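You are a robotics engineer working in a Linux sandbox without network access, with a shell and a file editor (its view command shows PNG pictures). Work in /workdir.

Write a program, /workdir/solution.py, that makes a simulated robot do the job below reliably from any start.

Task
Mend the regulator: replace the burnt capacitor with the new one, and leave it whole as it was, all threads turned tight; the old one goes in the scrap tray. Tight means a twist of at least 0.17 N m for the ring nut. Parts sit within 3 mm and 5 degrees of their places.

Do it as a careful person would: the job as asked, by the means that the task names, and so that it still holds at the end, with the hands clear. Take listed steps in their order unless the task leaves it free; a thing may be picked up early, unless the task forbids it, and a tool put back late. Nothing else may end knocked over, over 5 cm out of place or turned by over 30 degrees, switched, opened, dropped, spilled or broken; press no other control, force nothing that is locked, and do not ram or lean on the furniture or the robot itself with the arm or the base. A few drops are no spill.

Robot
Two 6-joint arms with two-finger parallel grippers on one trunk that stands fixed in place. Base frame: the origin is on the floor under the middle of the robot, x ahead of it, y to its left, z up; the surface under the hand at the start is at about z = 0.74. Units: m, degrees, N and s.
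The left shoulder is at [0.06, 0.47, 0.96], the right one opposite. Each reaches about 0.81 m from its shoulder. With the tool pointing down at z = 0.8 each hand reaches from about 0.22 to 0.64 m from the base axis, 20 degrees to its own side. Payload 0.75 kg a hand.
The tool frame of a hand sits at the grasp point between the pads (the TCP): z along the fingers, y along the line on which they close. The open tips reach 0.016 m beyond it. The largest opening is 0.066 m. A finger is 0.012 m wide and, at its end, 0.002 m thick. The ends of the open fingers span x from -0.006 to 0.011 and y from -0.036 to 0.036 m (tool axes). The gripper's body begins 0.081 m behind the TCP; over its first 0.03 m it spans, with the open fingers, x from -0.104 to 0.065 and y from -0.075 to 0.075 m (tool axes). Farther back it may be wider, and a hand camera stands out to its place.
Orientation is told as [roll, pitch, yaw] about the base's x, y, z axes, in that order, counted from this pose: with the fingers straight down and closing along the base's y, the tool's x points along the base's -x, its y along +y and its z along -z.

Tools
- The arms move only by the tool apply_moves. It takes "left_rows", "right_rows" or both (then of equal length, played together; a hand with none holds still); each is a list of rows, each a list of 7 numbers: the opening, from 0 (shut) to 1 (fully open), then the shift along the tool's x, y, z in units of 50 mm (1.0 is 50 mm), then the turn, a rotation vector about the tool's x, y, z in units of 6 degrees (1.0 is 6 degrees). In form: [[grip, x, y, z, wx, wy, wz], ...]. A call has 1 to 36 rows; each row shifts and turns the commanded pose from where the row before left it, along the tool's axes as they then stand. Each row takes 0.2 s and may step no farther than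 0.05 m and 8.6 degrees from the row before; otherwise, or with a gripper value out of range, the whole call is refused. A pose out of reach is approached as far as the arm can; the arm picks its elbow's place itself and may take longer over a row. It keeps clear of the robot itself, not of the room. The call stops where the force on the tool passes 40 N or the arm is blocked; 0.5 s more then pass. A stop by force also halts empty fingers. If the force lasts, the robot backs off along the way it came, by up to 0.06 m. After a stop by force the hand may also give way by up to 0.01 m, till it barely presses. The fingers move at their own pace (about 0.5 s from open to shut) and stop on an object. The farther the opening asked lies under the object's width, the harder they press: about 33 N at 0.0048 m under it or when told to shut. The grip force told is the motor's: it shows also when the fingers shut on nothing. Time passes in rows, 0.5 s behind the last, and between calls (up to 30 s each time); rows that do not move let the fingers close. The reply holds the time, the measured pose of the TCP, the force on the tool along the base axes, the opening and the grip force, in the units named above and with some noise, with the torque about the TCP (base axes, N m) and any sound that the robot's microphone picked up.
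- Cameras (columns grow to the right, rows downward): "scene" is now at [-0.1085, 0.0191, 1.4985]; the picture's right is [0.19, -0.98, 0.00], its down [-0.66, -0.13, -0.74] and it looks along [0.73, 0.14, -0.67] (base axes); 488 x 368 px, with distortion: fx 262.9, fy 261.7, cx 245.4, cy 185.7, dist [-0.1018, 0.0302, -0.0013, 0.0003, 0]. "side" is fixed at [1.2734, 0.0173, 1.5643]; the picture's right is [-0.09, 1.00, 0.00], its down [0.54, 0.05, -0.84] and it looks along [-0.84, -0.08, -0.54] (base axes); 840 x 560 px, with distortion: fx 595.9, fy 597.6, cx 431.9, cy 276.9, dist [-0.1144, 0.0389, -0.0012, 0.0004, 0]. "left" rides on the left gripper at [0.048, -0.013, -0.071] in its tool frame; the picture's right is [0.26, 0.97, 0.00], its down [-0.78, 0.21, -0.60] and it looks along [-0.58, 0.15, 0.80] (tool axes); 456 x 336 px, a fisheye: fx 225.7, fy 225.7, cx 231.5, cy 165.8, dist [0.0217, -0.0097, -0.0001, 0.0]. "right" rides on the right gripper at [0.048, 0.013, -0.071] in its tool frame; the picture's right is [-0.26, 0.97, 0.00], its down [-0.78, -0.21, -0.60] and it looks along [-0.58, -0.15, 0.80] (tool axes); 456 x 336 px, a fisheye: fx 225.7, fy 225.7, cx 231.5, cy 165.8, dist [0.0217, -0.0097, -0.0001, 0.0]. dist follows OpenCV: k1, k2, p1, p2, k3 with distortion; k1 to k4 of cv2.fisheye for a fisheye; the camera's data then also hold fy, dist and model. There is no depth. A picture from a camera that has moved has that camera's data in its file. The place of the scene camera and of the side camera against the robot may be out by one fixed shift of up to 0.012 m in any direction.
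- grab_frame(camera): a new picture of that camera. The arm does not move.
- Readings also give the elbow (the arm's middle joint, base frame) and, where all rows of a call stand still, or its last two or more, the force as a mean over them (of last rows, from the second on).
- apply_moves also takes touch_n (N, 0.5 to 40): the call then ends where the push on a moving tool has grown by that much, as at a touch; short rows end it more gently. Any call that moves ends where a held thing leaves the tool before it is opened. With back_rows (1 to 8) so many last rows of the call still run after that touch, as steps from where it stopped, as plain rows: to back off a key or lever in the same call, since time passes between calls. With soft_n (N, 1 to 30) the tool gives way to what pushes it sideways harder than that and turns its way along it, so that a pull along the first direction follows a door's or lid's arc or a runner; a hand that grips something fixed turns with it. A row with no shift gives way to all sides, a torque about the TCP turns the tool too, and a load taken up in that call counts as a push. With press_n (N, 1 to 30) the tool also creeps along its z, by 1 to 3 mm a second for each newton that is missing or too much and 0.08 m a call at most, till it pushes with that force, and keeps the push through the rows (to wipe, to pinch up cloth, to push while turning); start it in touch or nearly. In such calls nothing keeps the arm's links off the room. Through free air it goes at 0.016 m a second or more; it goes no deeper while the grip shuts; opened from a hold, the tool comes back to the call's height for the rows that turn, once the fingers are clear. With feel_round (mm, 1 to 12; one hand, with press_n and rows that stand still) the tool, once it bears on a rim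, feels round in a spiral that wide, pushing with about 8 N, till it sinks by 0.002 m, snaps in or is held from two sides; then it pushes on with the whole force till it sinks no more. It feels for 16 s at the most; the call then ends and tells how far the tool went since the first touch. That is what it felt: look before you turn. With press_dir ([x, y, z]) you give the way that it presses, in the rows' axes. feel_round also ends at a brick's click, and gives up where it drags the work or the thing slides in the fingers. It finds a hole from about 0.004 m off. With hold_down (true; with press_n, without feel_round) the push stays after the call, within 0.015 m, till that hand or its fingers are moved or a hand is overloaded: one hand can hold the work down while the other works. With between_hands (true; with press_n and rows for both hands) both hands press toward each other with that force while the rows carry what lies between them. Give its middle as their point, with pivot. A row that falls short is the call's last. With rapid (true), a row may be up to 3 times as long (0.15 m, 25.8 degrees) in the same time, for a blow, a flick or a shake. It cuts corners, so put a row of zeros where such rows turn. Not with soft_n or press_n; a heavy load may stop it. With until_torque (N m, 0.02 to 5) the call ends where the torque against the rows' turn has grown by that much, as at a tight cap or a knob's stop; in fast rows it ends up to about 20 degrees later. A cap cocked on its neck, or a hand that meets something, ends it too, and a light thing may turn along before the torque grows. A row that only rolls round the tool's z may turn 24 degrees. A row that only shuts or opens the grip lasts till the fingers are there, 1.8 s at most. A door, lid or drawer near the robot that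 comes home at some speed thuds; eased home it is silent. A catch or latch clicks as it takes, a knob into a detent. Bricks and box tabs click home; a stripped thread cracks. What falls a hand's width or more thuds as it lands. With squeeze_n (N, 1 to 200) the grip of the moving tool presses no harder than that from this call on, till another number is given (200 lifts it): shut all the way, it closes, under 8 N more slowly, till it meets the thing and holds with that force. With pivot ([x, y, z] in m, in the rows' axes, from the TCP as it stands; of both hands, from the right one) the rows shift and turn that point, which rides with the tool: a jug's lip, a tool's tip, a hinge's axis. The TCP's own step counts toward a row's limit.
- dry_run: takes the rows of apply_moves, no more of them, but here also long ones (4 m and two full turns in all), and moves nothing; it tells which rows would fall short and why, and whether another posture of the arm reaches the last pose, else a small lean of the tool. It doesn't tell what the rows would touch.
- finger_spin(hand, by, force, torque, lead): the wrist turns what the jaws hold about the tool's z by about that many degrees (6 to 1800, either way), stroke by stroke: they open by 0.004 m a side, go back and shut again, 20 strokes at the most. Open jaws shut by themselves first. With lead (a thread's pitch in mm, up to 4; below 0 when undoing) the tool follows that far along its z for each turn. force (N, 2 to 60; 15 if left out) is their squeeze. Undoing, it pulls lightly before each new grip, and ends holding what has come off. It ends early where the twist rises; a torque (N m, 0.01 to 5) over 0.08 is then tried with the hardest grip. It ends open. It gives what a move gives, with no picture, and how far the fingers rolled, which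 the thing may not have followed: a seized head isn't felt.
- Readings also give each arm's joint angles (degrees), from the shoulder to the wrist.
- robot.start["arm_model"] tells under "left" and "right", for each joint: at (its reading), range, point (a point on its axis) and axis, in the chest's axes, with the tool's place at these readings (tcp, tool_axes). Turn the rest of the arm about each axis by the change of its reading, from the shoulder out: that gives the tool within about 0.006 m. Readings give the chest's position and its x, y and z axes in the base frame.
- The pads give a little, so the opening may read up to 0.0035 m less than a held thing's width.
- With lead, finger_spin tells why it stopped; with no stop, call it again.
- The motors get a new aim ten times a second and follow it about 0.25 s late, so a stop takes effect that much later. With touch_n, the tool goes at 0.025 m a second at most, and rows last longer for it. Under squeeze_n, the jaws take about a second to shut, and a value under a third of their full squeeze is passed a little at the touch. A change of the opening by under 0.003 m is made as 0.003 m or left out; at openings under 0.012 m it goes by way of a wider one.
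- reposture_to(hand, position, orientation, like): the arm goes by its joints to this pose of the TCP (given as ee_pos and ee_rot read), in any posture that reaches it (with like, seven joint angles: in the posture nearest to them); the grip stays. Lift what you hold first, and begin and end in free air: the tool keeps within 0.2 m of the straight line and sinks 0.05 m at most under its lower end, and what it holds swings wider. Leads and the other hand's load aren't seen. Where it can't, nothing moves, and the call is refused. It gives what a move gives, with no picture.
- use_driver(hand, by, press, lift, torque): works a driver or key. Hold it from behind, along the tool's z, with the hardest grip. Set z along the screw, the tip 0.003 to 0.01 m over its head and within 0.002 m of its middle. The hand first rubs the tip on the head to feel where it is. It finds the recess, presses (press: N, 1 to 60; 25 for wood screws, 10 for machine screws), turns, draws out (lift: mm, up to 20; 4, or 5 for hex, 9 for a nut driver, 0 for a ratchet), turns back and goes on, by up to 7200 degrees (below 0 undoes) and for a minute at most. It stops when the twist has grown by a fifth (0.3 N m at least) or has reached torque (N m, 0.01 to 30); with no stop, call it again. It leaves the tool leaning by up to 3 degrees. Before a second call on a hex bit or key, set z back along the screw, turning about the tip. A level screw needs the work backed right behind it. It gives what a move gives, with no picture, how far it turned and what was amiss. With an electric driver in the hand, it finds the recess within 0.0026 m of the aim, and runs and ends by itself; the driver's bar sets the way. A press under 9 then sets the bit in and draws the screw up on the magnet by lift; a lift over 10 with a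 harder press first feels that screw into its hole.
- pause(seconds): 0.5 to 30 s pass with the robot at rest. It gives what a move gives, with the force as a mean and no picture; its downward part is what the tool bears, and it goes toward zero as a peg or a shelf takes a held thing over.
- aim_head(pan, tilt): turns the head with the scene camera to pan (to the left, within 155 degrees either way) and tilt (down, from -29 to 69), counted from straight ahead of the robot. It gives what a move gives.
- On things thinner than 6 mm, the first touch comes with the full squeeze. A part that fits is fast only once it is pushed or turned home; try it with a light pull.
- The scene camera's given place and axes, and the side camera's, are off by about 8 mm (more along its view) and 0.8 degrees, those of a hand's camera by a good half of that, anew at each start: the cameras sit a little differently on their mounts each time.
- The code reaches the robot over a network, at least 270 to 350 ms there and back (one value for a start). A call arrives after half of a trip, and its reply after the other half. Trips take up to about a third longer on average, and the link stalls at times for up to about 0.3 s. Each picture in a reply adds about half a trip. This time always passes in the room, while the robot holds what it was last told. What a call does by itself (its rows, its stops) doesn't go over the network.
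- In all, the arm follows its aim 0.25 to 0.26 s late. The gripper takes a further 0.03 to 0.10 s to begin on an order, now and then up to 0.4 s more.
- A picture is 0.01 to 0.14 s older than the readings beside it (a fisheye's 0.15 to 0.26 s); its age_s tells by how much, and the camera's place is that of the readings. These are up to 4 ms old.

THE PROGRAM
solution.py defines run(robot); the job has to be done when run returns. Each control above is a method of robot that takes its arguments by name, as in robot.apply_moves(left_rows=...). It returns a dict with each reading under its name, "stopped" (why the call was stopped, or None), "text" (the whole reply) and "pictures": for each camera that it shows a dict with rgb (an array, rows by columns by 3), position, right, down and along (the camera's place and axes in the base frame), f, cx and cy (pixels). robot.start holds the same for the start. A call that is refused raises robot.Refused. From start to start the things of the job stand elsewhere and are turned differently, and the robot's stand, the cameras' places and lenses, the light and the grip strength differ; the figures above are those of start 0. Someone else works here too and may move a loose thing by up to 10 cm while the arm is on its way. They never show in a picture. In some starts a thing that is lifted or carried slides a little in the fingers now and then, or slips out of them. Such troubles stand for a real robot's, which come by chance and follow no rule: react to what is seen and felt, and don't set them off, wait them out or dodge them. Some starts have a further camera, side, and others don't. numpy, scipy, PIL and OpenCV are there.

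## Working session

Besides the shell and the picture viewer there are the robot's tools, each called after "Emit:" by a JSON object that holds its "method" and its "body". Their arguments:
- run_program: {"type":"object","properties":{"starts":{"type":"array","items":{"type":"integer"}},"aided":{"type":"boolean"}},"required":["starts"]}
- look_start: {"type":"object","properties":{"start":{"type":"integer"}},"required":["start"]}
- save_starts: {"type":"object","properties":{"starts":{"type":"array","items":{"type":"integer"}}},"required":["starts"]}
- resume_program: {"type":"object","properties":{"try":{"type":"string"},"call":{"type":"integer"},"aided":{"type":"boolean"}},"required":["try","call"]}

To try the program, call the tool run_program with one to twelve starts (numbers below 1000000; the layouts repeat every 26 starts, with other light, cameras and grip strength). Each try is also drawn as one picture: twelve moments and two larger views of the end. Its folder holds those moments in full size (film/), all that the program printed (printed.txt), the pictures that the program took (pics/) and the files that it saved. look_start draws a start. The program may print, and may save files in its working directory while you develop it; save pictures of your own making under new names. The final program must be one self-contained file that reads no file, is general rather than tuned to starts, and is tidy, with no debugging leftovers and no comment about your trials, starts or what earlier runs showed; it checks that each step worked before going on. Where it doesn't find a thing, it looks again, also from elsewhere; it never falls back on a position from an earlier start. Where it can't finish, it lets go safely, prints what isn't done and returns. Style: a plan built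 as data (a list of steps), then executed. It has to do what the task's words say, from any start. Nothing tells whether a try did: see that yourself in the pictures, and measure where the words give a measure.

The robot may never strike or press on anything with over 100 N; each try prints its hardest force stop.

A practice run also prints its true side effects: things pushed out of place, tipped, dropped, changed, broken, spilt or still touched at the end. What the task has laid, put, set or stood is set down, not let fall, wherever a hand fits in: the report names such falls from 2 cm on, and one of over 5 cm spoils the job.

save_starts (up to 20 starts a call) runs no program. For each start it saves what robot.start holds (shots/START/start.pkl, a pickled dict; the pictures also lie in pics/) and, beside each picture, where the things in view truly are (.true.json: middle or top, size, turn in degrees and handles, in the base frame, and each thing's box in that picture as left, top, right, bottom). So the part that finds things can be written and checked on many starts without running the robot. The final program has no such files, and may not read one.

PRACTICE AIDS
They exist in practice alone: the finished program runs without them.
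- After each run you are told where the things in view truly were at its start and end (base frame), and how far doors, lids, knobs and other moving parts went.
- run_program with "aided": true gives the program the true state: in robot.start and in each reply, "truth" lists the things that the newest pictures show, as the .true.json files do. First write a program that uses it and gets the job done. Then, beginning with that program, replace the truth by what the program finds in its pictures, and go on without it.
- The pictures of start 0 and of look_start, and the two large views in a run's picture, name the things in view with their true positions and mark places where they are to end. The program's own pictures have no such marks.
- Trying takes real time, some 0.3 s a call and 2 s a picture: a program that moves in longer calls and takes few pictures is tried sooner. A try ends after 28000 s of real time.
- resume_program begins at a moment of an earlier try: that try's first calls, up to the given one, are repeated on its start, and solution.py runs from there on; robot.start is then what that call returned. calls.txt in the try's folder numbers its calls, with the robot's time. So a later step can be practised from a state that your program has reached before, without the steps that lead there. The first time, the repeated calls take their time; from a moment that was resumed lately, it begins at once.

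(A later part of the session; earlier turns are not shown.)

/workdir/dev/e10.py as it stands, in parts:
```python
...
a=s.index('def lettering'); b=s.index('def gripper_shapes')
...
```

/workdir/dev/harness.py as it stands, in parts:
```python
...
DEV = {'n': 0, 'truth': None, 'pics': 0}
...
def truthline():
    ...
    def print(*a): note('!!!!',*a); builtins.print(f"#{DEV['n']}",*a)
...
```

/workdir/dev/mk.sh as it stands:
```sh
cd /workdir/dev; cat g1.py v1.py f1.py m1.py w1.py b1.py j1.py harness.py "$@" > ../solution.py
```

Emit:
{"method": "run_program", "body": {"starts": [61,62,63,64,65,66,67,68,69,70,71,72]}}

```text
start 61: the program ran to its end; ended at 958 s after 499 calls; force stops 0; side effects: none; picture: runs/048_start61/film.png
truly, at the start (base frame, m): regulator cover middle [0.492, 0.115, 0.79], turned -90.0 degrees; new capacitor middle [0.477, -0.025, 0.781], turned -90.0 degrees; ring nut middle [0.492, 0.085, 0.81], turned -90.0 degrees; speed knob middle [0.492, 0.085, 0.825], turned -90.0 degrees; scrap tray top [0.492, -0.12, 0.768], turned -90.0 degrees; scrap tray middle [0.492, -0.12, 0.776], turned -90.0 degrees; regulator base middle [0.492, 0.115, 0.795], turned -90.0 degrees; brown job board middle [0.577, 0.115, 0.755], turned -90.0 degrees
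truly, at the end (base frame, m): regulator cover middle [0.492, 0.116, 0.79], turned -90.0 degrees; new capacitor middle [0.491, 0.138, 0.785], turned -90.0 degrees; ring nut middle [0.492, 0.086, 0.81], turned -61.0 degrees; speed knob middle [0.492, 0.086, 0.825], turned -91.0 degrees; burnt capacitor middle [0.479, -0.133, 0.777], turned 120.0 degrees; scrap tray top [0.492, -0.12, 0.768], turned -90.0 degrees; scrap tray middle [0.492, -0.12, 0.776], turned -90.0 degrees; regulator base middle [0.492, 0.116, 0.795], turned -90.0 degrees; brown job board middle [0.577, 0.115, 0.755], turned -90.0 degrees
The regulator is mended.

start 62: the program ran to its end; ended at 972 s after 333 calls; force stops 0; side effects: regulator base tipped; regulator base was pushed out of place; picture: runs/048_start62/film.png
truly, at the start (base frame, m): regulator cover middle [0.442, 0.065, 0.79], turned -90.0 degrees; new capacitor middle [0.427, -0.075, 0.781], turned -90.0 degrees; speed knob middle [0.442, 0.035, 0.825], turned -90.0 degrees; scrap tray top [0.442, -0.17, 0.768], turned -90.0 degrees; scrap tray middle [0.442, -0.17, 0.776], turned -90.0 degrees; regulator base middle [0.442, 0.065, 0.795], turned -90.0 degrees; brown job board middle [0.527, 0.065, 0.755], turned -90.0 degrees
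truly, at the end (base frame, m): regulator cover middle [0.298, -0.3, 0.755], turned -90.0 degrees; new capacitor middle [0.438, -0.076, 0.779], turned -180.0 degrees; ring nut middle [0.297, -0.199, 0.744], turned -54.0 degrees; speed knob middle [0.294, -0.145, 0.748], turned -90.0 degrees; burnt capacitor middle [0.432, -0.166, 0.777], turned -126.0 degrees; scrap tray top [0.442, -0.17, 0.768], turned -90.0 degrees; scrap tray middle [0.442, -0.17, 0.776], turned -90.0 degrees; regulator base middle [0.198, -0.034, 0.756], turned 78.0 degrees
refit new capacitor: the new capacitor has been moved
refit new capacitor: the new capacitor does not go home
refit new capacitor: the regulator is not where it was
refit new capacitor: the regulator was not found
refit new capacitor: the regulator was not found
refit new capacitor: the regulator was not found
refit new capacitor: the regulator was not found
refit new capacitor: the regulator was not found
refit new capacitor: the regulator was not found
refit new capacitor: the regulator was not found
Not done: refit new capacitor, refit cover, refit nut, fasten, refit knob, replace, withdraw

start 63: the program ran to its end; ended at 917 s after 496 calls; force stops 0; side effects: none; picture: runs/048_start63/film.png
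truly, at the start (base frame, m): regulator cover middle [0.442, 0.115, 0.79], turned -90.0 degrees; new capacitor middle [0.427, -0.025, 0.781], turned -90.0 degrees; ring nut middle [0.442, 0.085, 0.81], turned -90.0 degrees; speed knob middle [0.442, 0.085, 0.825], turned -90.0 degrees; scrap tray top [0.442, -0.12, 0.768], turned -90.0 degrees; scrap tray middle [0.442, -0.12, 0.776], turned -90.0 degrees; regulator base middle [0.442, 0.115, 0.795], turned -90.0 degrees; brown job board middle [0.527, 0.115, 0.755], turned -90.0 degrees
truly, at the end (base frame, m): regulator cover middle [0.441, 0.116, 0.79], turned -90.0 degrees; new capacitor middle [0.441, 0.138, 0.785], turned -90.0 degrees; ring nut middle [0.441, 0.086, 0.81], turned -8.0 degrees; speed knob middle [0.441, 0.086, 0.825], turned -91.0 degrees; burnt capacitor middle [0.433, -0.144, 0.777], turned -35.0 degrees; scrap tray top [0.442, -0.12, 0.768], turned -90.0 degrees; scrap tray middle [0.442, -0.12, 0.776], turned -90.0 degrees; regulator base middle [0.441, 0.116, 0.795], turned -90.0 degrees; brown job board middle [0.527, 0.115, 0.755], turned -90.0 degrees
The regulator is mended.

start 64: the program ran to its end; ended at 1068 s after 525 calls; force stops 0; side effects: none; picture: runs/048_start64/film.png
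truly, at the start (base frame, m): regulator cover middle [0.542, 0.215, 0.79], turned -90.0 degrees; new capacitor middle [0.527, 0.075, 0.781], turned -90.0 degrees; speed knob middle [0.542, 0.185, 0.825], turned -90.0 degrees; scrap tray top [0.542, -0.02, 0.768], turned -90.0 degrees; regulator base middle [0.542, 0.215, 0.795], turned -90.0 degrees; brown job board middle [0.627, 0.215, 0.755], turned -90.0 degrees; scrap tray middle [0.542, -0.02, 0.776], turned -90.0 degrees
truly, at the end (base frame, m): regulator cover middle [0.543, 0.217, 0.79], turned -90.0 degrees; new capacitor middle [0.542, 0.239, 0.785], turned -90.0 degrees; speed knob middle [0.543, 0.187, 0.825], turned -90.0 degrees; burnt capacitor middle [0.544, -0.018, 0.777], turned -128.0 degrees; scrap tray top [0.542, -0.02, 0.768], turned -90.0 degrees; regulator base middle [0.543, 0.217, 0.795], turned -90.0 degrees; brown job board middle [0.627, 0.215, 0.755], turned -90.0 degrees; scrap tray middle [0.542, -0.02, 0.776], turned -90.0 degrees
refit cover: the cover is not where it was
replace: the regulator slipped out of the fingers
The regulator is mended.

start 65: the program ran to its end; ended at 1031 s after 523 calls; force stops 0; side effects: none; picture: runs/048_start65/film.png
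truly, at the start (base frame, m): regulator cover middle [0.442, 0.165, 0.79], turned -90.0 degrees; new capacitor middle [0.427, 0.025, 0.781], turned -90.0 degrees; speed knob middle [0.442, 0.135, 0.825], turned -90.0 degrees; scrap tray top [0.442, -0.07, 0.768], turned -90.0 degrees; regulator base middle [0.442, 0.165, 0.795], turned -90.0 degrees; scrap tray middle [0.442, -0.07, 0.776], turned -90.0 degrees; brown job board middle [0.527, 0.165, 0.755], turned -90.0 degrees
truly, at the end (base frame, m): regulator cover middle [0.441, 0.166, 0.79], turned -90.0 degrees; new capacitor middle [0.441, 0.188, 0.785], turned -90.0 degrees; speed knob middle [0.441, 0.136, 0.825], turned -90.0 degrees; burnt capacitor middle [0.436, -0.068, 0.777], turned -116.0 degrees; scrap tray top [0.442, -0.07, 0.768], turned -90.0 degrees; regulator base middle [0.441, 0.166, 0.795], turned -90.0 degrees; scrap tray middle [0.442, -0.07, 0.776], turned -90.0 degrees; brown job board middle [0.527, 0.165, 0.755], turned -90.0 degrees
bring: the regulator slipped out of the fingers
replace: the regulator slipped out of the fingers
The regulator is mended.

start 66: the program ran to its end; ended at 957 s after 500 calls; force stops 0; side effects: none; picture: runs/048_start66/film.png
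truly, at the start (base frame, m): regulator cover middle [0.542, 0.165, 0.79], turned -90.0 degrees; new capacitor middle [0.527, 0.025, 0.781], turned -90.0 degrees; ring nut middle [0.542, 0.135, 0.81], turned -90.0 degrees; speed knob middle [0.542, 0.135, 0.825], turned -90.0 degrees; scrap tray top [0.542, -0.07, 0.768], turned -90.0 degrees; scrap tray middle [0.542, -0.07, 0.776], turned -90.0 degrees; regulator base middle [0.542, 0.165, 0.795], turned -90.0 degrees
truly, at the end (base frame, m): regulator cover middle [0.542, 0.166, 0.79], turned -90.0 degrees; new capacitor middle [0.541, 0.188, 0.785], turned -90.0 degrees; ring nut middle [0.542, 0.136, 0.81], turned -8.0 degrees; speed knob middle [0.542, 0.136, 0.825], turned -90.0 degrees; burnt capacitor middle [0.543, -0.065, 0.777], turned -136.0 degrees; scrap tray top [0.542, -0.07, 0.768], turned -90.0 degrees; regulator base middle [0.542, 0.166, 0.795], turned -90.0 degrees; scrap tray middle [0.542, -0.07, 0.776], turned -90.0 degrees
The regulator is mended.

start 67: the program ran to its end; ended at 931 s after 491 calls; force stops 0; side effects: none; picture: runs/048_start67/film.png
truly, at the start (base frame, m): regulator cover middle [0.492, 0.115, 0.79], turned -90.0 degrees; new capacitor middle [0.477, -0.025, 0.781], turned -90.0 degrees; ring nut middle [0.492, 0.085, 0.81], turned -90.0 degrees; speed knob middle [0.492, 0.085, 0.825], turned -90.0 degrees; scrap tray top [0.492, -0.12, 0.768], turned -90.0 degrees; scrap tray middle [0.492, -0.12, 0.776], turned -90.0 degrees; regulator base middle [0.492, 0.115, 0.795], turned -90.0 degrees; brown job board middle [0.577, 0.115, 0.755], turned -90.0 degrees
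truly, at the end (base frame, m): regulator cover middle [0.492, 0.116, 0.79], turned -90.0 degrees; new capacitor middle [0.492, 0.138, 0.785], turned -90.0 degrees; speed knob middle [0.491, 0.086, 0.825], turned -90.0 degrees; burnt capacitor middle [0.495, -0.125, 0.777], turned -169.0 degrees; scrap tray top [0.492, -0.12, 0.768], turned -90.0 degrees; scrap tray middle [0.492, -0.12, 0.776], turned -90.0 degrees; regulator base middle [0.491, 0.116, 0.795], turned -90.0 degrees; brown job board middle [0.577, 0.115, 0.755], turned -90.0 degrees
The regulator is mended.

start 68: the program ran to its end; ended at 925 s after 489 calls; force stops 0; side effects: none; picture: runs/048_start68/film.png
truly, at the start (base frame, m): regulator cover middle [0.442, 0.065, 0.79], turned -90.0 degrees; new capacitor middle [0.427, -0.075, 0.781], turned -90.0 degrees; speed knob middle [0.442, 0.035, 0.825], turned -90.0 degrees; scrap tray top [0.442, -0.17, 0.768], turned -90.0 degrees; scrap tray middle [0.442, -0.17, 0.776], turned -90.0 degrees; regulator base middle [0.442, 0.065, 0.795], turned -90.0 degrees; brown job board middle [0.527, 0.065, 0.755], turned -90.0 degrees
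truly, at the end (base frame, m): regulator cover middle [0.443, 0.065, 0.79], turned -90.0 degrees; new capacitor middle [0.442, 0.087, 0.785], turned -90.0 degrees; speed knob middle [0.443, 0.035, 0.825], turned -91.0 degrees; burnt capacitor middle [0.428, -0.17, 0.777], turned -144.0 degrees; scrap tray top [0.442, -0.17, 0.768], turned -90.0 degrees; scrap tray middle [0.442, -0.17, 0.776], turned -90.0 degrees; regulator base middle [0.443, 0.065, 0.795], turned -90.0 degrees
The regulator is mended.

start 69: the program ran to its end; ended at 904 s after 502 calls; force stops 0; side effects: none; picture: runs/048_start69/film.png
truly, at the start (base frame, m): regulator cover middle [0.442, 0.115, 0.79], turned -90.0 degrees; new capacitor middle [0.427, -0.025, 0.781], turned -90.0 degrees; ring nut middle [0.442, 0.085, 0.81], turned -90.0 degrees; speed knob middle [0.442, 0.085, 0.825], turned -90.0 degrees; scrap tray top [0.442, -0.12, 0.768], turned -90.0 degrees; scrap tray middle [0.442, -0.12, 0.776], turned -90.0 degrees; regulator base middle [0.442, 0.115, 0.795], turned -90.0 degrees; brown job board middle [0.527, 0.115, 0.755], turned -90.0 degrees
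truly, at the end (base frame, m): regulator cover middle [0.443, 0.116, 0.79], turned -90.0 degrees; new capacitor middle [0.443, 0.138, 0.785], turned -90.0 degrees; speed knob middle [0.443, 0.086, 0.825], turned -91.0 degrees; burnt capacitor middle [0.436, -0.118, 0.777], turned -118.0 degrees; scrap tray top [0.442, -0.12, 0.768], turned -90.0 degrees; scrap tray middle [0.442, -0.12, 0.776], turned -90.0 degrees; regulator base middle [0.443, 0.116, 0.795], turned -90.0 degrees; brown job board middle [0.527, 0.115, 0.755], turned -90.0 degrees
The regulator is mended.

start 70: the program ran to its end; ended at 945 s after 504 calls; force stops 0; side effects: none; picture: runs/048_start70/film.png
truly, at the start (base frame, m): regulator cover middle [0.492, 0.115, 0.79], turned -90.0 degrees; new capacitor middle [0.477, -0.025, 0.781], turned -90.0 degrees; speed knob middle [0.492, 0.085, 0.825], turned -90.0 degrees; scrap tray top [0.492, -0.12, 0.768], turned -90.0 degrees; scrap tray middle [0.492, -0.12, 0.776], turned -90.0 degrees; regulator base middle [0.492, 0.115, 0.795], turned -90.0 degrees; brown job board middle [0.577, 0.115, 0.755], turned -90.0 degrees
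truly, at the end (base frame, m): regulator cover middle [0.49, 0.116, 0.79], turned -90.0 degrees; new capacitor middle [0.49, 0.138, 0.785], turned -90.0 degrees; speed knob middle [0.49, 0.086, 0.825], turned -89.0 degrees; burnt capacitor middle [0.495, -0.126, 0.777], turned -158.0 degrees; scrap tray top [0.492, -0.12, 0.768], turned -90.0 degrees; scrap tray middle [0.492, -0.12, 0.776], turned -90.0 degrees; regulator base middle [0.49, 0.116, 0.795], turned -90.0 degrees; brown job board middle [0.577, 0.115, 0.755], turned -90.0 degrees
The regulator is mended.

start 71: the program ran to its end; ended at 964 s after 502 calls; force stops 0; side effects: none; picture: runs/048_start71/film.png
truly, at the start (base frame, m): regulator cover middle [0.442, 0.065, 0.79], turned -90.0 degrees; new capacitor middle [0.427, -0.075, 0.781], turned -90.0 degrees; ring nut middle [0.442, 0.035, 0.81], turned -90.0 degrees; speed knob middle [0.442, 0.035, 0.825], turned -90.0 degrees; scrap tray top [0.442, -0.17, 0.768], turned -90.0 degrees; scrap tray middle [0.442, -0.17, 0.776], turned -90.0 degrees; regulator base middle [0.442, 0.065, 0.795], turned -90.0 degrees; brown job board middle [0.527, 0.065, 0.755], turned -90.0 degrees
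truly, at the end (base frame, m): regulator cover middle [0.441, 0.066, 0.79], turned -90.0 degrees; new capacitor middle [0.44, 0.088, 0.785], turned -90.0 degrees; speed knob middle [0.441, 0.036, 0.825], turned -90.0 degrees; burnt capacitor middle [0.43, -0.17, 0.777], turned -163.0 degrees; scrap tray top [0.442, -0.17, 0.768], turned -90.0 degrees; scrap tray middle [0.442, -0.17, 0.776], turned -90.0 degrees; regulator base middle [0.441, 0.066, 0.795], turned -90.0 degrees
The regulator is mended.

start 72: the program ran to its end; ended at 987 s after 522 calls; force stops 0; side effects: none; picture: runs/048_start72/film.png
truly, at the start (base frame, m): regulator cover middle [0.442, 0.115, 0.79], turned -90.0 degrees; new capacitor middle [0.427, -0.025, 0.781], turned -90.0 degrees; ring nut middle [0.442, 0.085, 0.81], turned -90.0 degrees; speed knob middle [0.442, 0.085, 0.825], turned -90.0 degrees; scrap tray top [0.442, -0.12, 0.768], turned -90.0 degrees; scrap tray middle [0.442, -0.12, 0.776], turned -90.0 degrees; regulator base middle [0.442, 0.115, 0.795], turned -90.0 degrees; brown job board middle [0.527, 0.115, 0.755], turned -90.0 degrees
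truly, at the end (base frame, m): regulator cover middle [0.442, 0.116, 0.79], turned -90.0 degrees; new capacitor middle [0.441, 0.138, 0.785], turned -90.0 degrees; speed knob middle [0.442, 0.086, 0.825], turned -92.0 degrees; burnt capacitor middle [0.437, -0.114, 0.777], turned -120.0 degrees; scrap tray top [0.442, -0.12, 0.768], turned -90.0 degrees; scrap tray middle [0.442, -0.12, 0.776], turned -90.0 degrees; regulator base middle [0.442, 0.116, 0.795], turned -90.0 degrees; brown job board middle [0.527, 0.115, 0.755], turned -90.0 degrees
refit cover: the cover has been moved
The regulator is mended.
```

View /workdir/runs/048_start62/film.png

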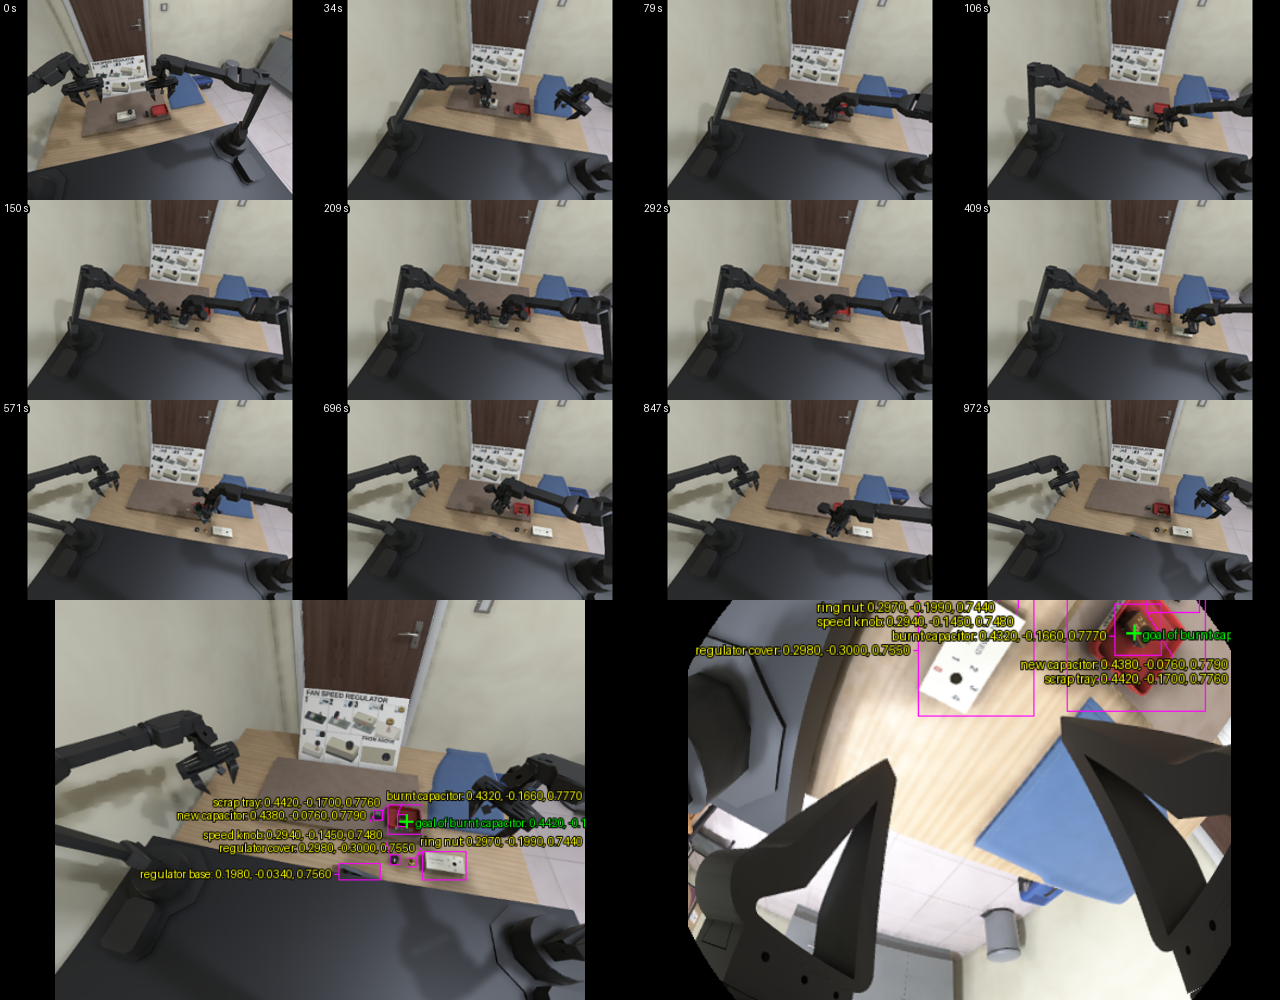

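```bash
cd /workdir; cp solution.py dev/final048.py; ls runs/048_start62 runs/048_start62/pics | tr '\n' ' '; sed -n 225,300p runs/048_start62/calls.txt | cut -c1-220
```

```text
runs/048_start62: calls.txt film film.png pics printed.txt solution.py  runs/048_start62/pics: 000_left.json 000_left.png 000_right.json 000_right.png 000_scene.json 000_scene.png 000_side.json 000_side.png 008_scene.json 008_scene.png 011_left.json 011_left.png 014_left.json 014_left.png 027_left.json 027_left.png 036_left.json 036_left.png 042_right.json 042_right.png 045_right.json 045_right.png 050_right.json 050_right.png 052_right.json 052_right.png 063_left.json 063_left.png 070_right.json 070_right.png 073_right.json 073_right.png 085_right.json 085_right.png 115_right.json 115_right.png 146_right.json 146_right.png 176_right.json 176_right.png 206_right.json 206_right.png 220_right.json 220_right.png 223_right.json 223_right.png 233_right.json 233_right.png 235_right.json 235_right.png 247_right.json 247_right.png 249_right.json 249_right.png 256_left.json 256_left.png 263_right.json 263_right.png 265_right.json 265_right.png 270_right.json 270_right.png 272_right.json 272_right.png 274_right.json 274_right.png 284_right.json 284_right.png 287_right.json 287_right.png 289_right.json 289_right.png 297_right.json 297_right.png 299_right.json 299_right.png 310_right.json 310_right.png 314_right.json 314_right.png 316_right.json 316_right.png 319_right.json 319_right.png 321_right.json 321_right.png 323_right.json 323_right.png 326_right.json 326_right.png 328_right.json 328_right.png 330_right.json 330_right.png 333_right.json 333_right.png 335_right.json 335_right.png 337_right.json 337_right.png 340_right.json 340_right.png 342_right.json 342_right.png 344_right.json 344_right.png 347_right.json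 347_right.png 349_right.json 349_right.png 351_right.json 351_right.png 354_right.json 354_right.png 356_right.json 356_right.png 358_right.json 358_right.png 360_right.json 360_right.png 363_right.json 363_right.png 365_right.json 365_right.png 367_right.json 367_right.png 369_right.json 369_right.png 372_right.json 372_right.png 374_right.json 374_right.png 376_right.json 376_right.png 378_right.json 378_right.png 225 421.7 s apply_moves
226 422.1 s grab_frame
227 424.5 s apply_moves
228 426.3 s apply_moves
229 430.7 s apply_moves
230 431.0 s grab_frame
231 435.3 s apply_moves
232 435.6 s grab_frame
233 438.1 s apply_moves
234 438.4 s grab_frame
235 440.8 s apply_moves
236 443.0 s apply_moves
237 444.2 s apply_moves
238 446.3 s apply_moves
239 448.5 s apply_moves
240 450.7 s apply_moves
241 455.7 s apply_moves
242 458.9 s apply_moves
243 459.3 s grab_frame
244 469.6 s apply_moves
245 470.6 s apply_moves
246 470.9 s grab_frame
247 473.4 s apply_moves
248 473.7 s grab_frame
249 476.1 s apply_moves
250 477.7 s apply_moves
251 479.4 s apply_moves
252 481.6 s apply_moves
253 489.9 s apply_moves
254 491.4 s apply_moves
255 491.8 s grab_frame
256 494.0 s apply_moves
257 494.3 s grab_frame
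258 497.0 s apply_moves
259 498.7 s apply_moves
260 500.3 s apply_moves
261 501.9 s apply_moves
262 504.8 s apply_moves
263 507.4 s apply_moves
264 510.2 s apply_moves
265 512.4 s apply_moves
266 514.1 s apply_moves
267 514.5 s grab_frame
268 532.9 s apply_moves
269 540.6 s apply_moves
270 541.0 s grab_frame
271 560.2 s apply_moves
272 560.5 s grab_frame
273 571.1 s apply_moves
274 571.4 s grab_frame
275 581.7 s apply_moves
276 582.0 s grab_frame
277 597.5 s apply_moves
278 597.8 s grab_frame
279 616.5 s apply_moves
280 617.0 s grab_frame
281 627.4 s apply_moves
282 627.7 s grab_frame
283 638.4 s apply_moves
284 638.6 s grab_frame
285 654.4 s apply_moves
286 654.7 s grab_frame
287 674.8 s apply_moves
288 675.1 s grab_frame
289 685.4 s apply_moves
290 685.6 s grab_frame
291 696.4 s apply_moves
292 696.8 s grab_frame
293 713.0 s apply_moves
294 713.4 s grab_frame
295 732.9 s apply_moves
296 733.2 s grab_frame
297 743.1 s apply_moves
298 743.5 s grab_frame
299 754.0 s apply_moves
300 754.3 s grab_frame
```

```bash
cd /workdir; python - <<'EOF'
import cv2,numpy as np
d='runs/048_start62/pics/'
ims=[]
for n in ('284','287','289','297','299','310'):
    im=cv2.imread(d+n+'_right.png'); im=cv2.resize(im,None,fx=1.4,fy=1.4,interpolation=cv2.INTER_CUBIC); cv2.putText(im,n,(10,30),0,1,(0,255,255),2); ims.append(im)
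cv2.imwrite('v/a.png',np.vstack([np.hstack(ims[i:i+2]) for i in (0,2,4)]))
EOF
cat runs/048_start62/pics/299_right.json | head -c 900; ls runs/048_start62/film
```

```text
{"position": [0.3222, -0.023, 0.8788], "right": [0.9544, -0.2278, -0.1931], "down": [-0.2449, -0.9671, -0.0696], "along": [-0.1709, 0.1137, -0.9787], "f": 225.7, "cx": 231.5, "cy": 165.8, "fy": 225.7, "dist": [0.0217, -0.0097, -0.0001, 0.0], "model": "fisheye", "age_s": 0.214}00_0s.png
01_34s.png
02_79s.png
03_106s.png
04_150s.png
05_209s.png
06_292s.png
07_409s.png
08_571s.png
09_696s.png
10_847s.png
11_972s.png
```

View /workdir/v/a.png

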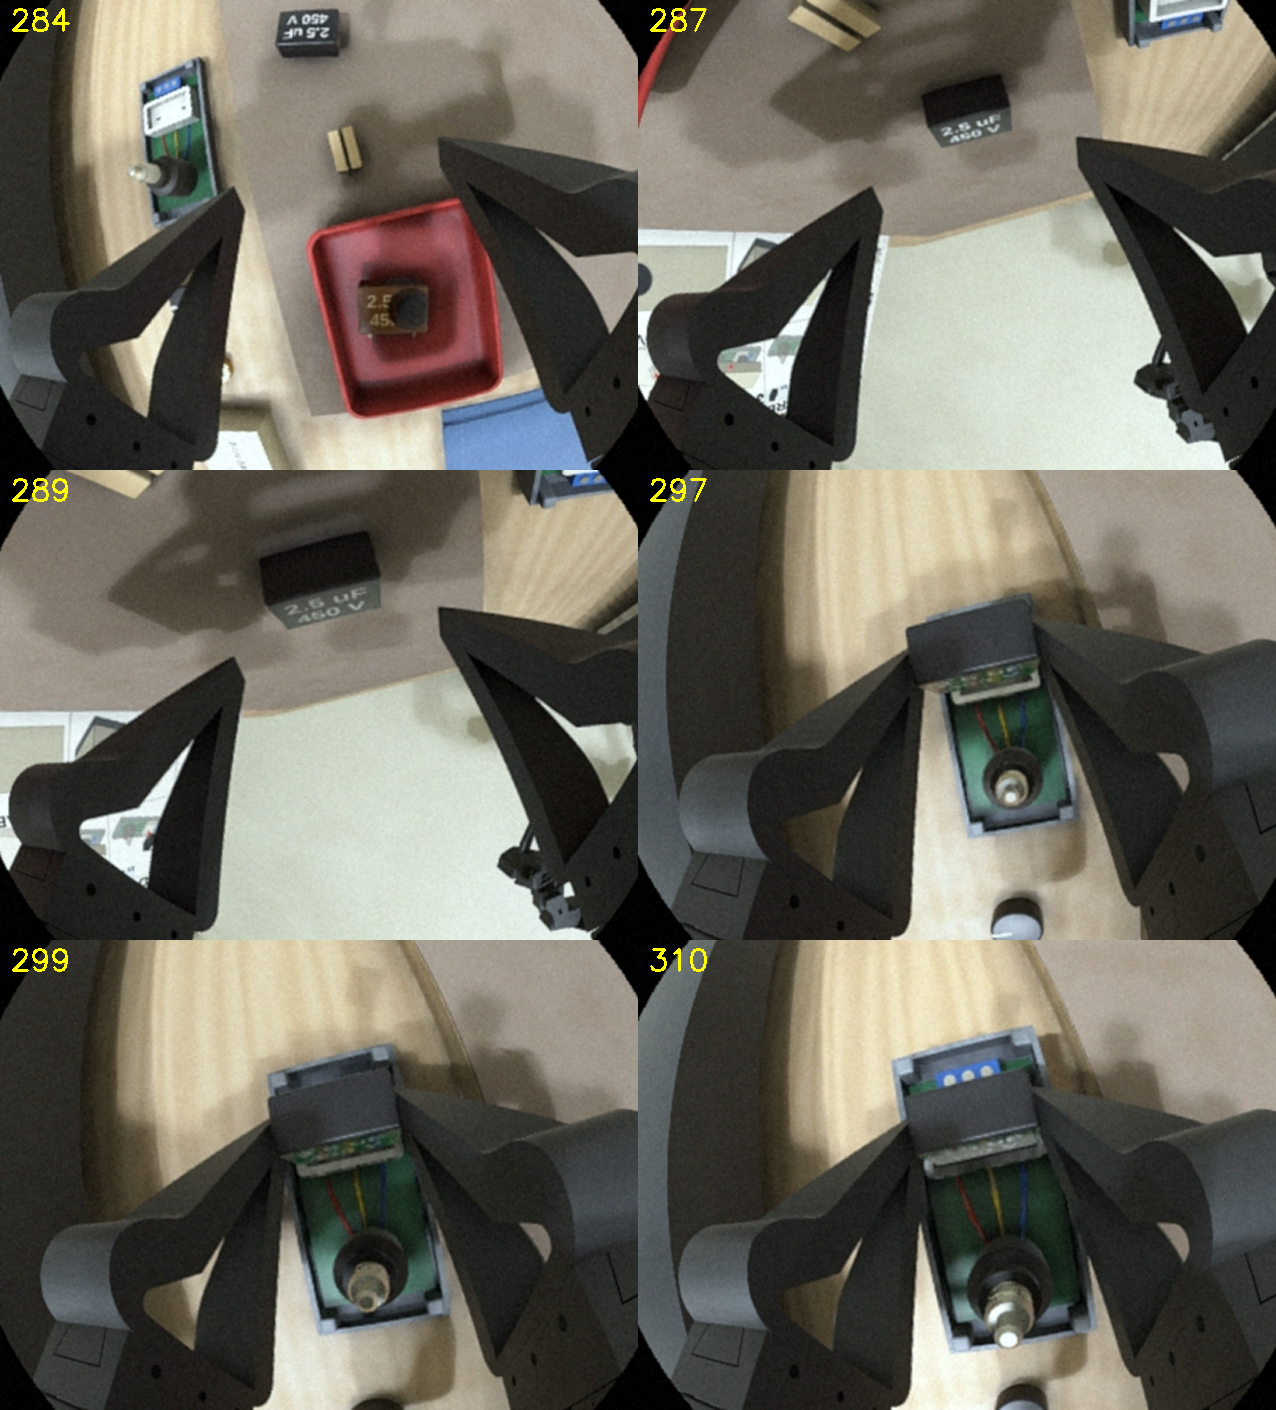

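```bash
cd /workdir; sh dev/mk.sh; cat dev/h.sh
```

```text
# h.sh run from to [width] : lines of dbg.txt between two call numbers
awk -v a=$2 -v b=$3 '/^#[0-9]+ /{n=substr($1,2)+0} n>=a&&n<=b' runs/$1/dbg.txt | grep -v grab_f | sed -E "s/(${5:-burnt}) (seat)?\[[^]]*\] y-?[0-9]+ t(0|90)( \| |$)//g; s/ +/ /g; s/\[ /[/g; s/apply_ //; s/\(the readings.*//" | cut -c1-${4:-200}
```

Emit:
{"method": "run_program", "body": {"starts": [62,64,65], "aided": true}}

```text
start 62: the program ran to its end; ended at 935 s after 496 calls; force stops 0; side effects: none; picture: runs/049_start62/film.png
truly, at the start (base frame, m): regulator cover middle [0.442, 0.065, 0.79], turned -90.0 degrees; new capacitor middle [0.427, -0.075, 0.781], turned -90.0 degrees; speed knob middle [0.442, 0.035, 0.825], turned -90.0 degrees; scrap tray top [0.442, -0.17, 0.768], turned -90.0 degrees; scrap tray middle [0.442, -0.17, 0.776], turned -90.0 degrees; regulator base middle [0.442, 0.065, 0.795], turned -90.0 degrees; brown job board middle [0.527, 0.065, 0.755], turned -90.0 degrees
truly, at the end (base frame, m): regulator cover middle [0.443, 0.066, 0.79], turned -90.0 degrees; new capacitor middle [0.442, 0.088, 0.785], turned -90.0 degrees; speed knob middle [0.443, 0.036, 0.825], turned -89.0 degrees; burnt capacitor middle [0.43, -0.193, 0.777], turned -32.0 degrees; scrap tray top [0.442, -0.17, 0.768], turned -90.0 degrees; scrap tray middle [0.442, -0.17, 0.776], turned -90.0 degrees; regulator base middle [0.442, 0.066, 0.795], turned -90.0 degrees
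#496 The regulator is mended.

start 64: the program ran to its end; ended at 915 s after 481 calls; force stops 0; side effects: none; picture: runs/049_start64/film.png
truly, at the start (base frame, m): regulator cover middle [0.542, 0.215, 0.79], turned -90.0 degrees; new capacitor middle [0.527, 0.075, 0.781], turned -90.0 degrees; speed knob middle [0.542, 0.185, 0.825], turned -90.0 degrees; scrap tray top [0.542, -0.02, 0.768], turned -90.0 degrees; regulator base middle [0.542, 0.215, 0.795], turned -90.0 degrees; brown job board middle [0.627, 0.215, 0.755], turned -90.0 degrees; scrap tray middle [0.542, -0.02, 0.776], turned -90.0 degrees
truly, at the end (base frame, m): regulator cover middle [0.543, 0.217, 0.79], turned -90.0 degrees; new capacitor middle [0.543, 0.239, 0.785], turned -90.0 degrees; speed knob middle [0.543, 0.187, 0.825], turned -91.0 degrees; burnt capacitor middle [0.53, -0.04, 0.777], turned -70.0 degrees; scrap tray top [0.542, -0.02, 0.768], turned -90.0 degrees; regulator base middle [0.543, 0.217, 0.795], turned -90.0 degrees; brown job board middle [0.627, 0.215, 0.755], turned -90.0 degrees; scrap tray middle [0.542, -0.02, 0.776], turned -90.0 degrees
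#481 The regulator is mended.

start 65: the program ran to its end; ended at 895 s after 483 calls; force stops 0; side effects: none; picture: runs/049_start65/film.png
truly, at the start (base frame, m): regulator cover middle [0.442, 0.165, 0.79], turned -90.0 degrees; new capacitor middle [0.427, 0.025, 0.781], turned -90.0 degrees; speed knob middle [0.442, 0.135, 0.825], turned -90.0 degrees; scrap tray top [0.442, -0.07, 0.768], turned -90.0 degrees; regulator base middle [0.442, 0.165, 0.795], turned -90.0 degrees; scrap tray middle [0.442, -0.07, 0.776], turned -90.0 degrees; brown job board middle [0.527, 0.165, 0.755], turned -90.0 degrees
truly, at the end (base frame, m): regulator cover middle [0.441, 0.166, 0.79], turned -90.0 degrees; new capacitor middle [0.441, 0.188, 0.785], turned -90.0 degrees; speed knob middle [0.441, 0.136, 0.825], turned -91.0 degrees; burnt capacitor middle [0.435, -0.061, 0.777], turned -126.0 degrees; scrap tray top [0.442, -0.07, 0.768], turned -90.0 degrees; regulator base middle [0.441, 0.166, 0.795], turned -90.0 degrees; scrap tray middle [0.442, -0.07, 0.776], turned -90.0 degrees; brown job board middle [0.527, 0.165, 0.755], turned -90.0 degrees
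#483 The regulator is mended.
```

```bash
cd /workdir; cat > dev/x7.py <<'EOF'
def run(robot):
    builtins.print('\n'.join(l for l in robot.start['text'].splitlines() if not l.startswith(('left','chest','head'))))
    r=robot.grab_frame(camera='right'); DEV['truth']=r['truth']; builtins.print(truthline())
    for t in r['truth']:
        if 'capac' in t['name'] or 'base' in t['name']: builtins.print({k:v for k,v in t.items() if k!='box'})
EOF
sh dev/mk.sh x7.py
```

```text
(no output)
```

Emit:
{"method": "resume_program", "body": {"try": "048_start62", "call": 261, "aided": true}}

```text
start 62: the program ran to its end; ended at 503 s after 1 calls; force stops 0; side effects: regulator base was pushed out of place; new capacitor is still touched; picture: runs/050_start62/film.png
truly, at the start (base frame, m): regulator cover middle [0.442, 0.065, 0.79], turned -90.0 degrees; new capacitor middle [0.427, -0.075, 0.781], turned -90.0 degrees; speed knob middle [0.442, 0.035, 0.825], turned -90.0 degrees; scrap tray top [0.442, -0.17, 0.768], turned -90.0 degrees; scrap tray middle [0.442, -0.17, 0.776], turned -90.0 degrees; regulator base middle [0.442, 0.065, 0.795], turned -90.0 degrees; brown job board middle [0.527, 0.065, 0.755], turned -90.0 degrees
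truly, at the end (base frame, m): regulator cover middle [0.298, -0.3, 0.755], turned -90.0 degrees; new capacitor middle [0.311, -0.004, 0.773], turned 88.0 degrees; ring nut middle [0.297, -0.199, 0.744], turned -54.0 degrees; speed knob middle [0.294, -0.145, 0.748], turned -90.0 degrees; burnt capacitor middle [0.432, -0.166, 0.777], turned -126.0 degrees; scrap tray top [0.442, -0.17, 0.768], turned -90.0 degrees; regulator base middle [0.31, -0.026, 0.771], turned -92.0 degrees; scrap tray middle [0.442, -0.17, 0.776], turned -90.0 degrees; brown job board middle [0.527, 0.065, 0.755], turned -90.0 degrees; plywood board middle [0.412, -0.295, 0.469], turned -90.0 degrees
time_s: 501.9
right_ee_pos: [0.3068, -0.0119, 0.7859]
right_ee_rot: [-1.8, 46.8, -93.5]
right_wrist_force: [1.0, 0.2, -7.4]
right_mean force: [1.4, 0.2, -7.23]
right_ft_torque: [0.05, 0.01, 0.16]
right_width: 0.0348
right_grasp_force: 32.9
right_joint angles: [52.0, 35.9, 0.0, 109.0, 100.8, 26.5, 52.3]
right_elbow: [0.1981, -0.2931, 1.168]
right joints allow a turn about the tool's z of: [120.0, -220.0]
cover [ 298 -300  740] y-90 t0 | new c seat[ 0  0 10] y180 t4 | knob [ 294 -145  740] y-90 t0 | regul [310 -26 740] y-92 t0
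{'name': 'new capacitor', 'centre': [0.311, -0.004, 0.773], 'size': [0.018, 0.036, 0.031], 'yaw': 88.0, 'tilt': 4, 'foot_top_z': [0.756, 0.789]}
{'name': 'regulator base', 'centre': [0.31, -0.026, 0.771], 'size': [0.12, 0.058, 0.062], 'yaw': -92.0, 'tilt': 0, 'foot_top_z': [0.74, 0.802]}
```

Emit:
{"method": "resume_program", "body": {"try": "048_start62", "call": 262, "aided": true}}

```text
start 62: the program ran to its end; ended at 505 s after 1 calls; force stops 0; side effects: regulator base was pushed out of place; new capacitor is still touched; picture: runs/051_start62/film.png
truly, at the start (base frame, m): regulator cover middle [0.442, 0.065, 0.79], turned -90.0 degrees; new capacitor middle [0.427, -0.075, 0.781], turned -90.0 degrees; speed knob middle [0.442, 0.035, 0.825], turned -90.0 degrees; scrap tray top [0.442, -0.17, 0.768], turned -90.0 degrees; scrap tray middle [0.442, -0.17, 0.776], turned -90.0 degrees; regulator base middle [0.442, 0.065, 0.795], turned -90.0 degrees; brown job board middle [0.527, 0.065, 0.755], turned -90.0 degrees
truly, at the end (base frame, m): regulator cover middle [0.298, -0.3, 0.755], turned -90.0 degrees; new capacitor middle [0.312, -0.003, 0.766], turned 88.0 degrees; ring nut middle [0.297, -0.199, 0.744], turned -54.0 degrees; speed knob middle [0.294, -0.145, 0.748], turned -90.0 degrees; burnt capacitor middle [0.432, -0.166, 0.777], turned -126.0 degrees; scrap tray top [0.442, -0.17, 0.768], turned -90.0 degrees; regulator base middle [0.31, -0.026, 0.771], turned -92.0 degrees; scrap tray middle [0.442, -0.17, 0.776], turned -90.0 degrees; brown job board middle [0.527, 0.065, 0.755], turned -90.0 degrees; plywood board middle [0.412, -0.295, 0.469], turned -90.0 degrees
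time_s: 504.8
right_ee_pos: [0.3078, -0.0105, 0.7794]
right_ee_rot: [-2.1, 47.2, -94.0]
right_wrist_force: [-6.1, -6.3, 9.9]
right_mean force: [-4.96, -5.73, 9.95]
right_ft_torque: [-0.12, -0.13, -0.29]
right_width: 0.0348
right_grasp_force: 32.9
right_joint angles: [52.0, 37.2, 0.0, 108.6, 103.3, 27.0, 50.0]
right_elbow: [0.2011, -0.2901, 1.163]
right joints allow a turn about the tool's z of: [120.0, -220.0]
cover [ 298 -300  740] y-90 t0 | new c seat[-1  1  4] y180 t5 | nut [ 297 -199  740] y-54 t0 | knob [ 294 -145  740] y-90 t0 | burnt [ 432 -166  768] y-126 t90 | regul [310 -26 740] y-92 t0
{'name': 'new capacitor', 'centre': [0.312, -0.003, 0.766], 'size': [0.018, 0.036, 0.031], 'yaw': 88.0, 'tilt': 5, 'foot_top_z': [0.75, 0.782]}
{'name': 'burnt capacitor', 'centre': [0.432, -0.166, 0.777], 'size': [0.018, 0.036, 0.031], 'yaw': -126.0, 'tilt': 90, 'foot_top_z': [0.768, 0.786]}
{'name': 'regulator base', 'centre': [0.31, -0.026, 0.771], 'size': [0.12, 0.058, 0.062], 'yaw': -92.0, 'tilt': 0, 'foot_top_z': [0.74, 0.802]}
```

Emit:
{"method": "resume_program", "body": {"try": "048_start62", "call": 264, "aided": true}}

```text
start 62: the program ran to its end; ended at 511 s after 1 calls; force stops 0; side effects: regulator base was pushed out of place; new capacitor is still touched; picture: runs/052_start62/film.png
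truly, at the start (base frame, m): regulator cover middle [0.442, 0.065, 0.79], turned -90.0 degrees; new capacitor middle [0.427, -0.075, 0.781], turned -90.0 degrees; speed knob middle [0.442, 0.035, 0.825], turned -90.0 degrees; scrap tray top [0.442, -0.17, 0.768], turned -90.0 degrees; scrap tray middle [0.442, -0.17, 0.776], turned -90.0 degrees; regulator base middle [0.442, 0.065, 0.795], turned -90.0 degrees; brown job board middle [0.527, 0.065, 0.755], turned -90.0 degrees
truly, at the end (base frame, m): regulator cover middle [0.298, -0.3, 0.755], turned -90.0 degrees; new capacitor middle [0.311, -0.003, 0.766], turned 87.0 degrees; ring nut middle [0.297, -0.199, 0.744], turned -54.0 degrees; speed knob middle [0.294, -0.145, 0.748], turned -90.0 degrees; burnt capacitor middle [0.432, -0.166, 0.777], turned -126.0 degrees; scrap tray top [0.442, -0.17, 0.768], turned -90.0 degrees; regulator base middle [0.31, -0.025, 0.771], turned -92.0 degrees; scrap tray middle [0.442, -0.17, 0.776], turned -90.0 degrees; brown job board middle [0.527, 0.065, 0.755], turned -90.0 degrees; plywood board middle [0.412, -0.295, 0.469], turned -90.0 degrees
time_s: 510.2
right_ee_pos: [0.3076, -0.0102, 0.7793]
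right_ee_rot: [-1.8, 47.2, -94.1]
right_wrist_force: [2.1, 2.3, 22.8]
right_mean force: [3.0, 2.98, 21.99]
right_ft_torque: [0.05, 0.06, 0.03]
right_width: 0.0348
right_grasp_force: 32.9
right_joint angles: [52.2, 37.1, 0.0, 108.8, 104.4, 26.5, 49.2]
right_elbow: [0.2001, -0.2891, 1.163]
right joints allow a turn about the tool's z of: [120.0, -220.0]
cover [ 298 -300  740] y-90 t0 | new c seat[0 0 4] y179 t5 | nut [ 297 -199  740] y-54 t0 | knob [ 294 -145  740] y-90 t0 | burnt [ 432 -166  768] y-126 t90 | regul [310 -25 740] y-92 t0
{'name': 'new capacitor', 'centre': [0.311, -0.003, 0.766], 'size': [0.018, 0.036, 0.031], 'yaw': 87.0, 'tilt': 5, 'foot_top_z': [0.75, 0.782]}
{'name': 'burnt capacitor', 'centre': [0.432, -0.166, 0.777], 'size': [0.018, 0.036, 0.031], 'yaw': -126.0, 'tilt': 90, 'foot_top_z': [0.768, 0.786]}
{'name': 'regulator base', 'centre': [0.31, -0.025, 0.771], 'size': [0.12, 0.058, 0.062], 'yaw': -92.0, 'tilt': 0, 'foot_top_z': [0.74, 0.802]}
```

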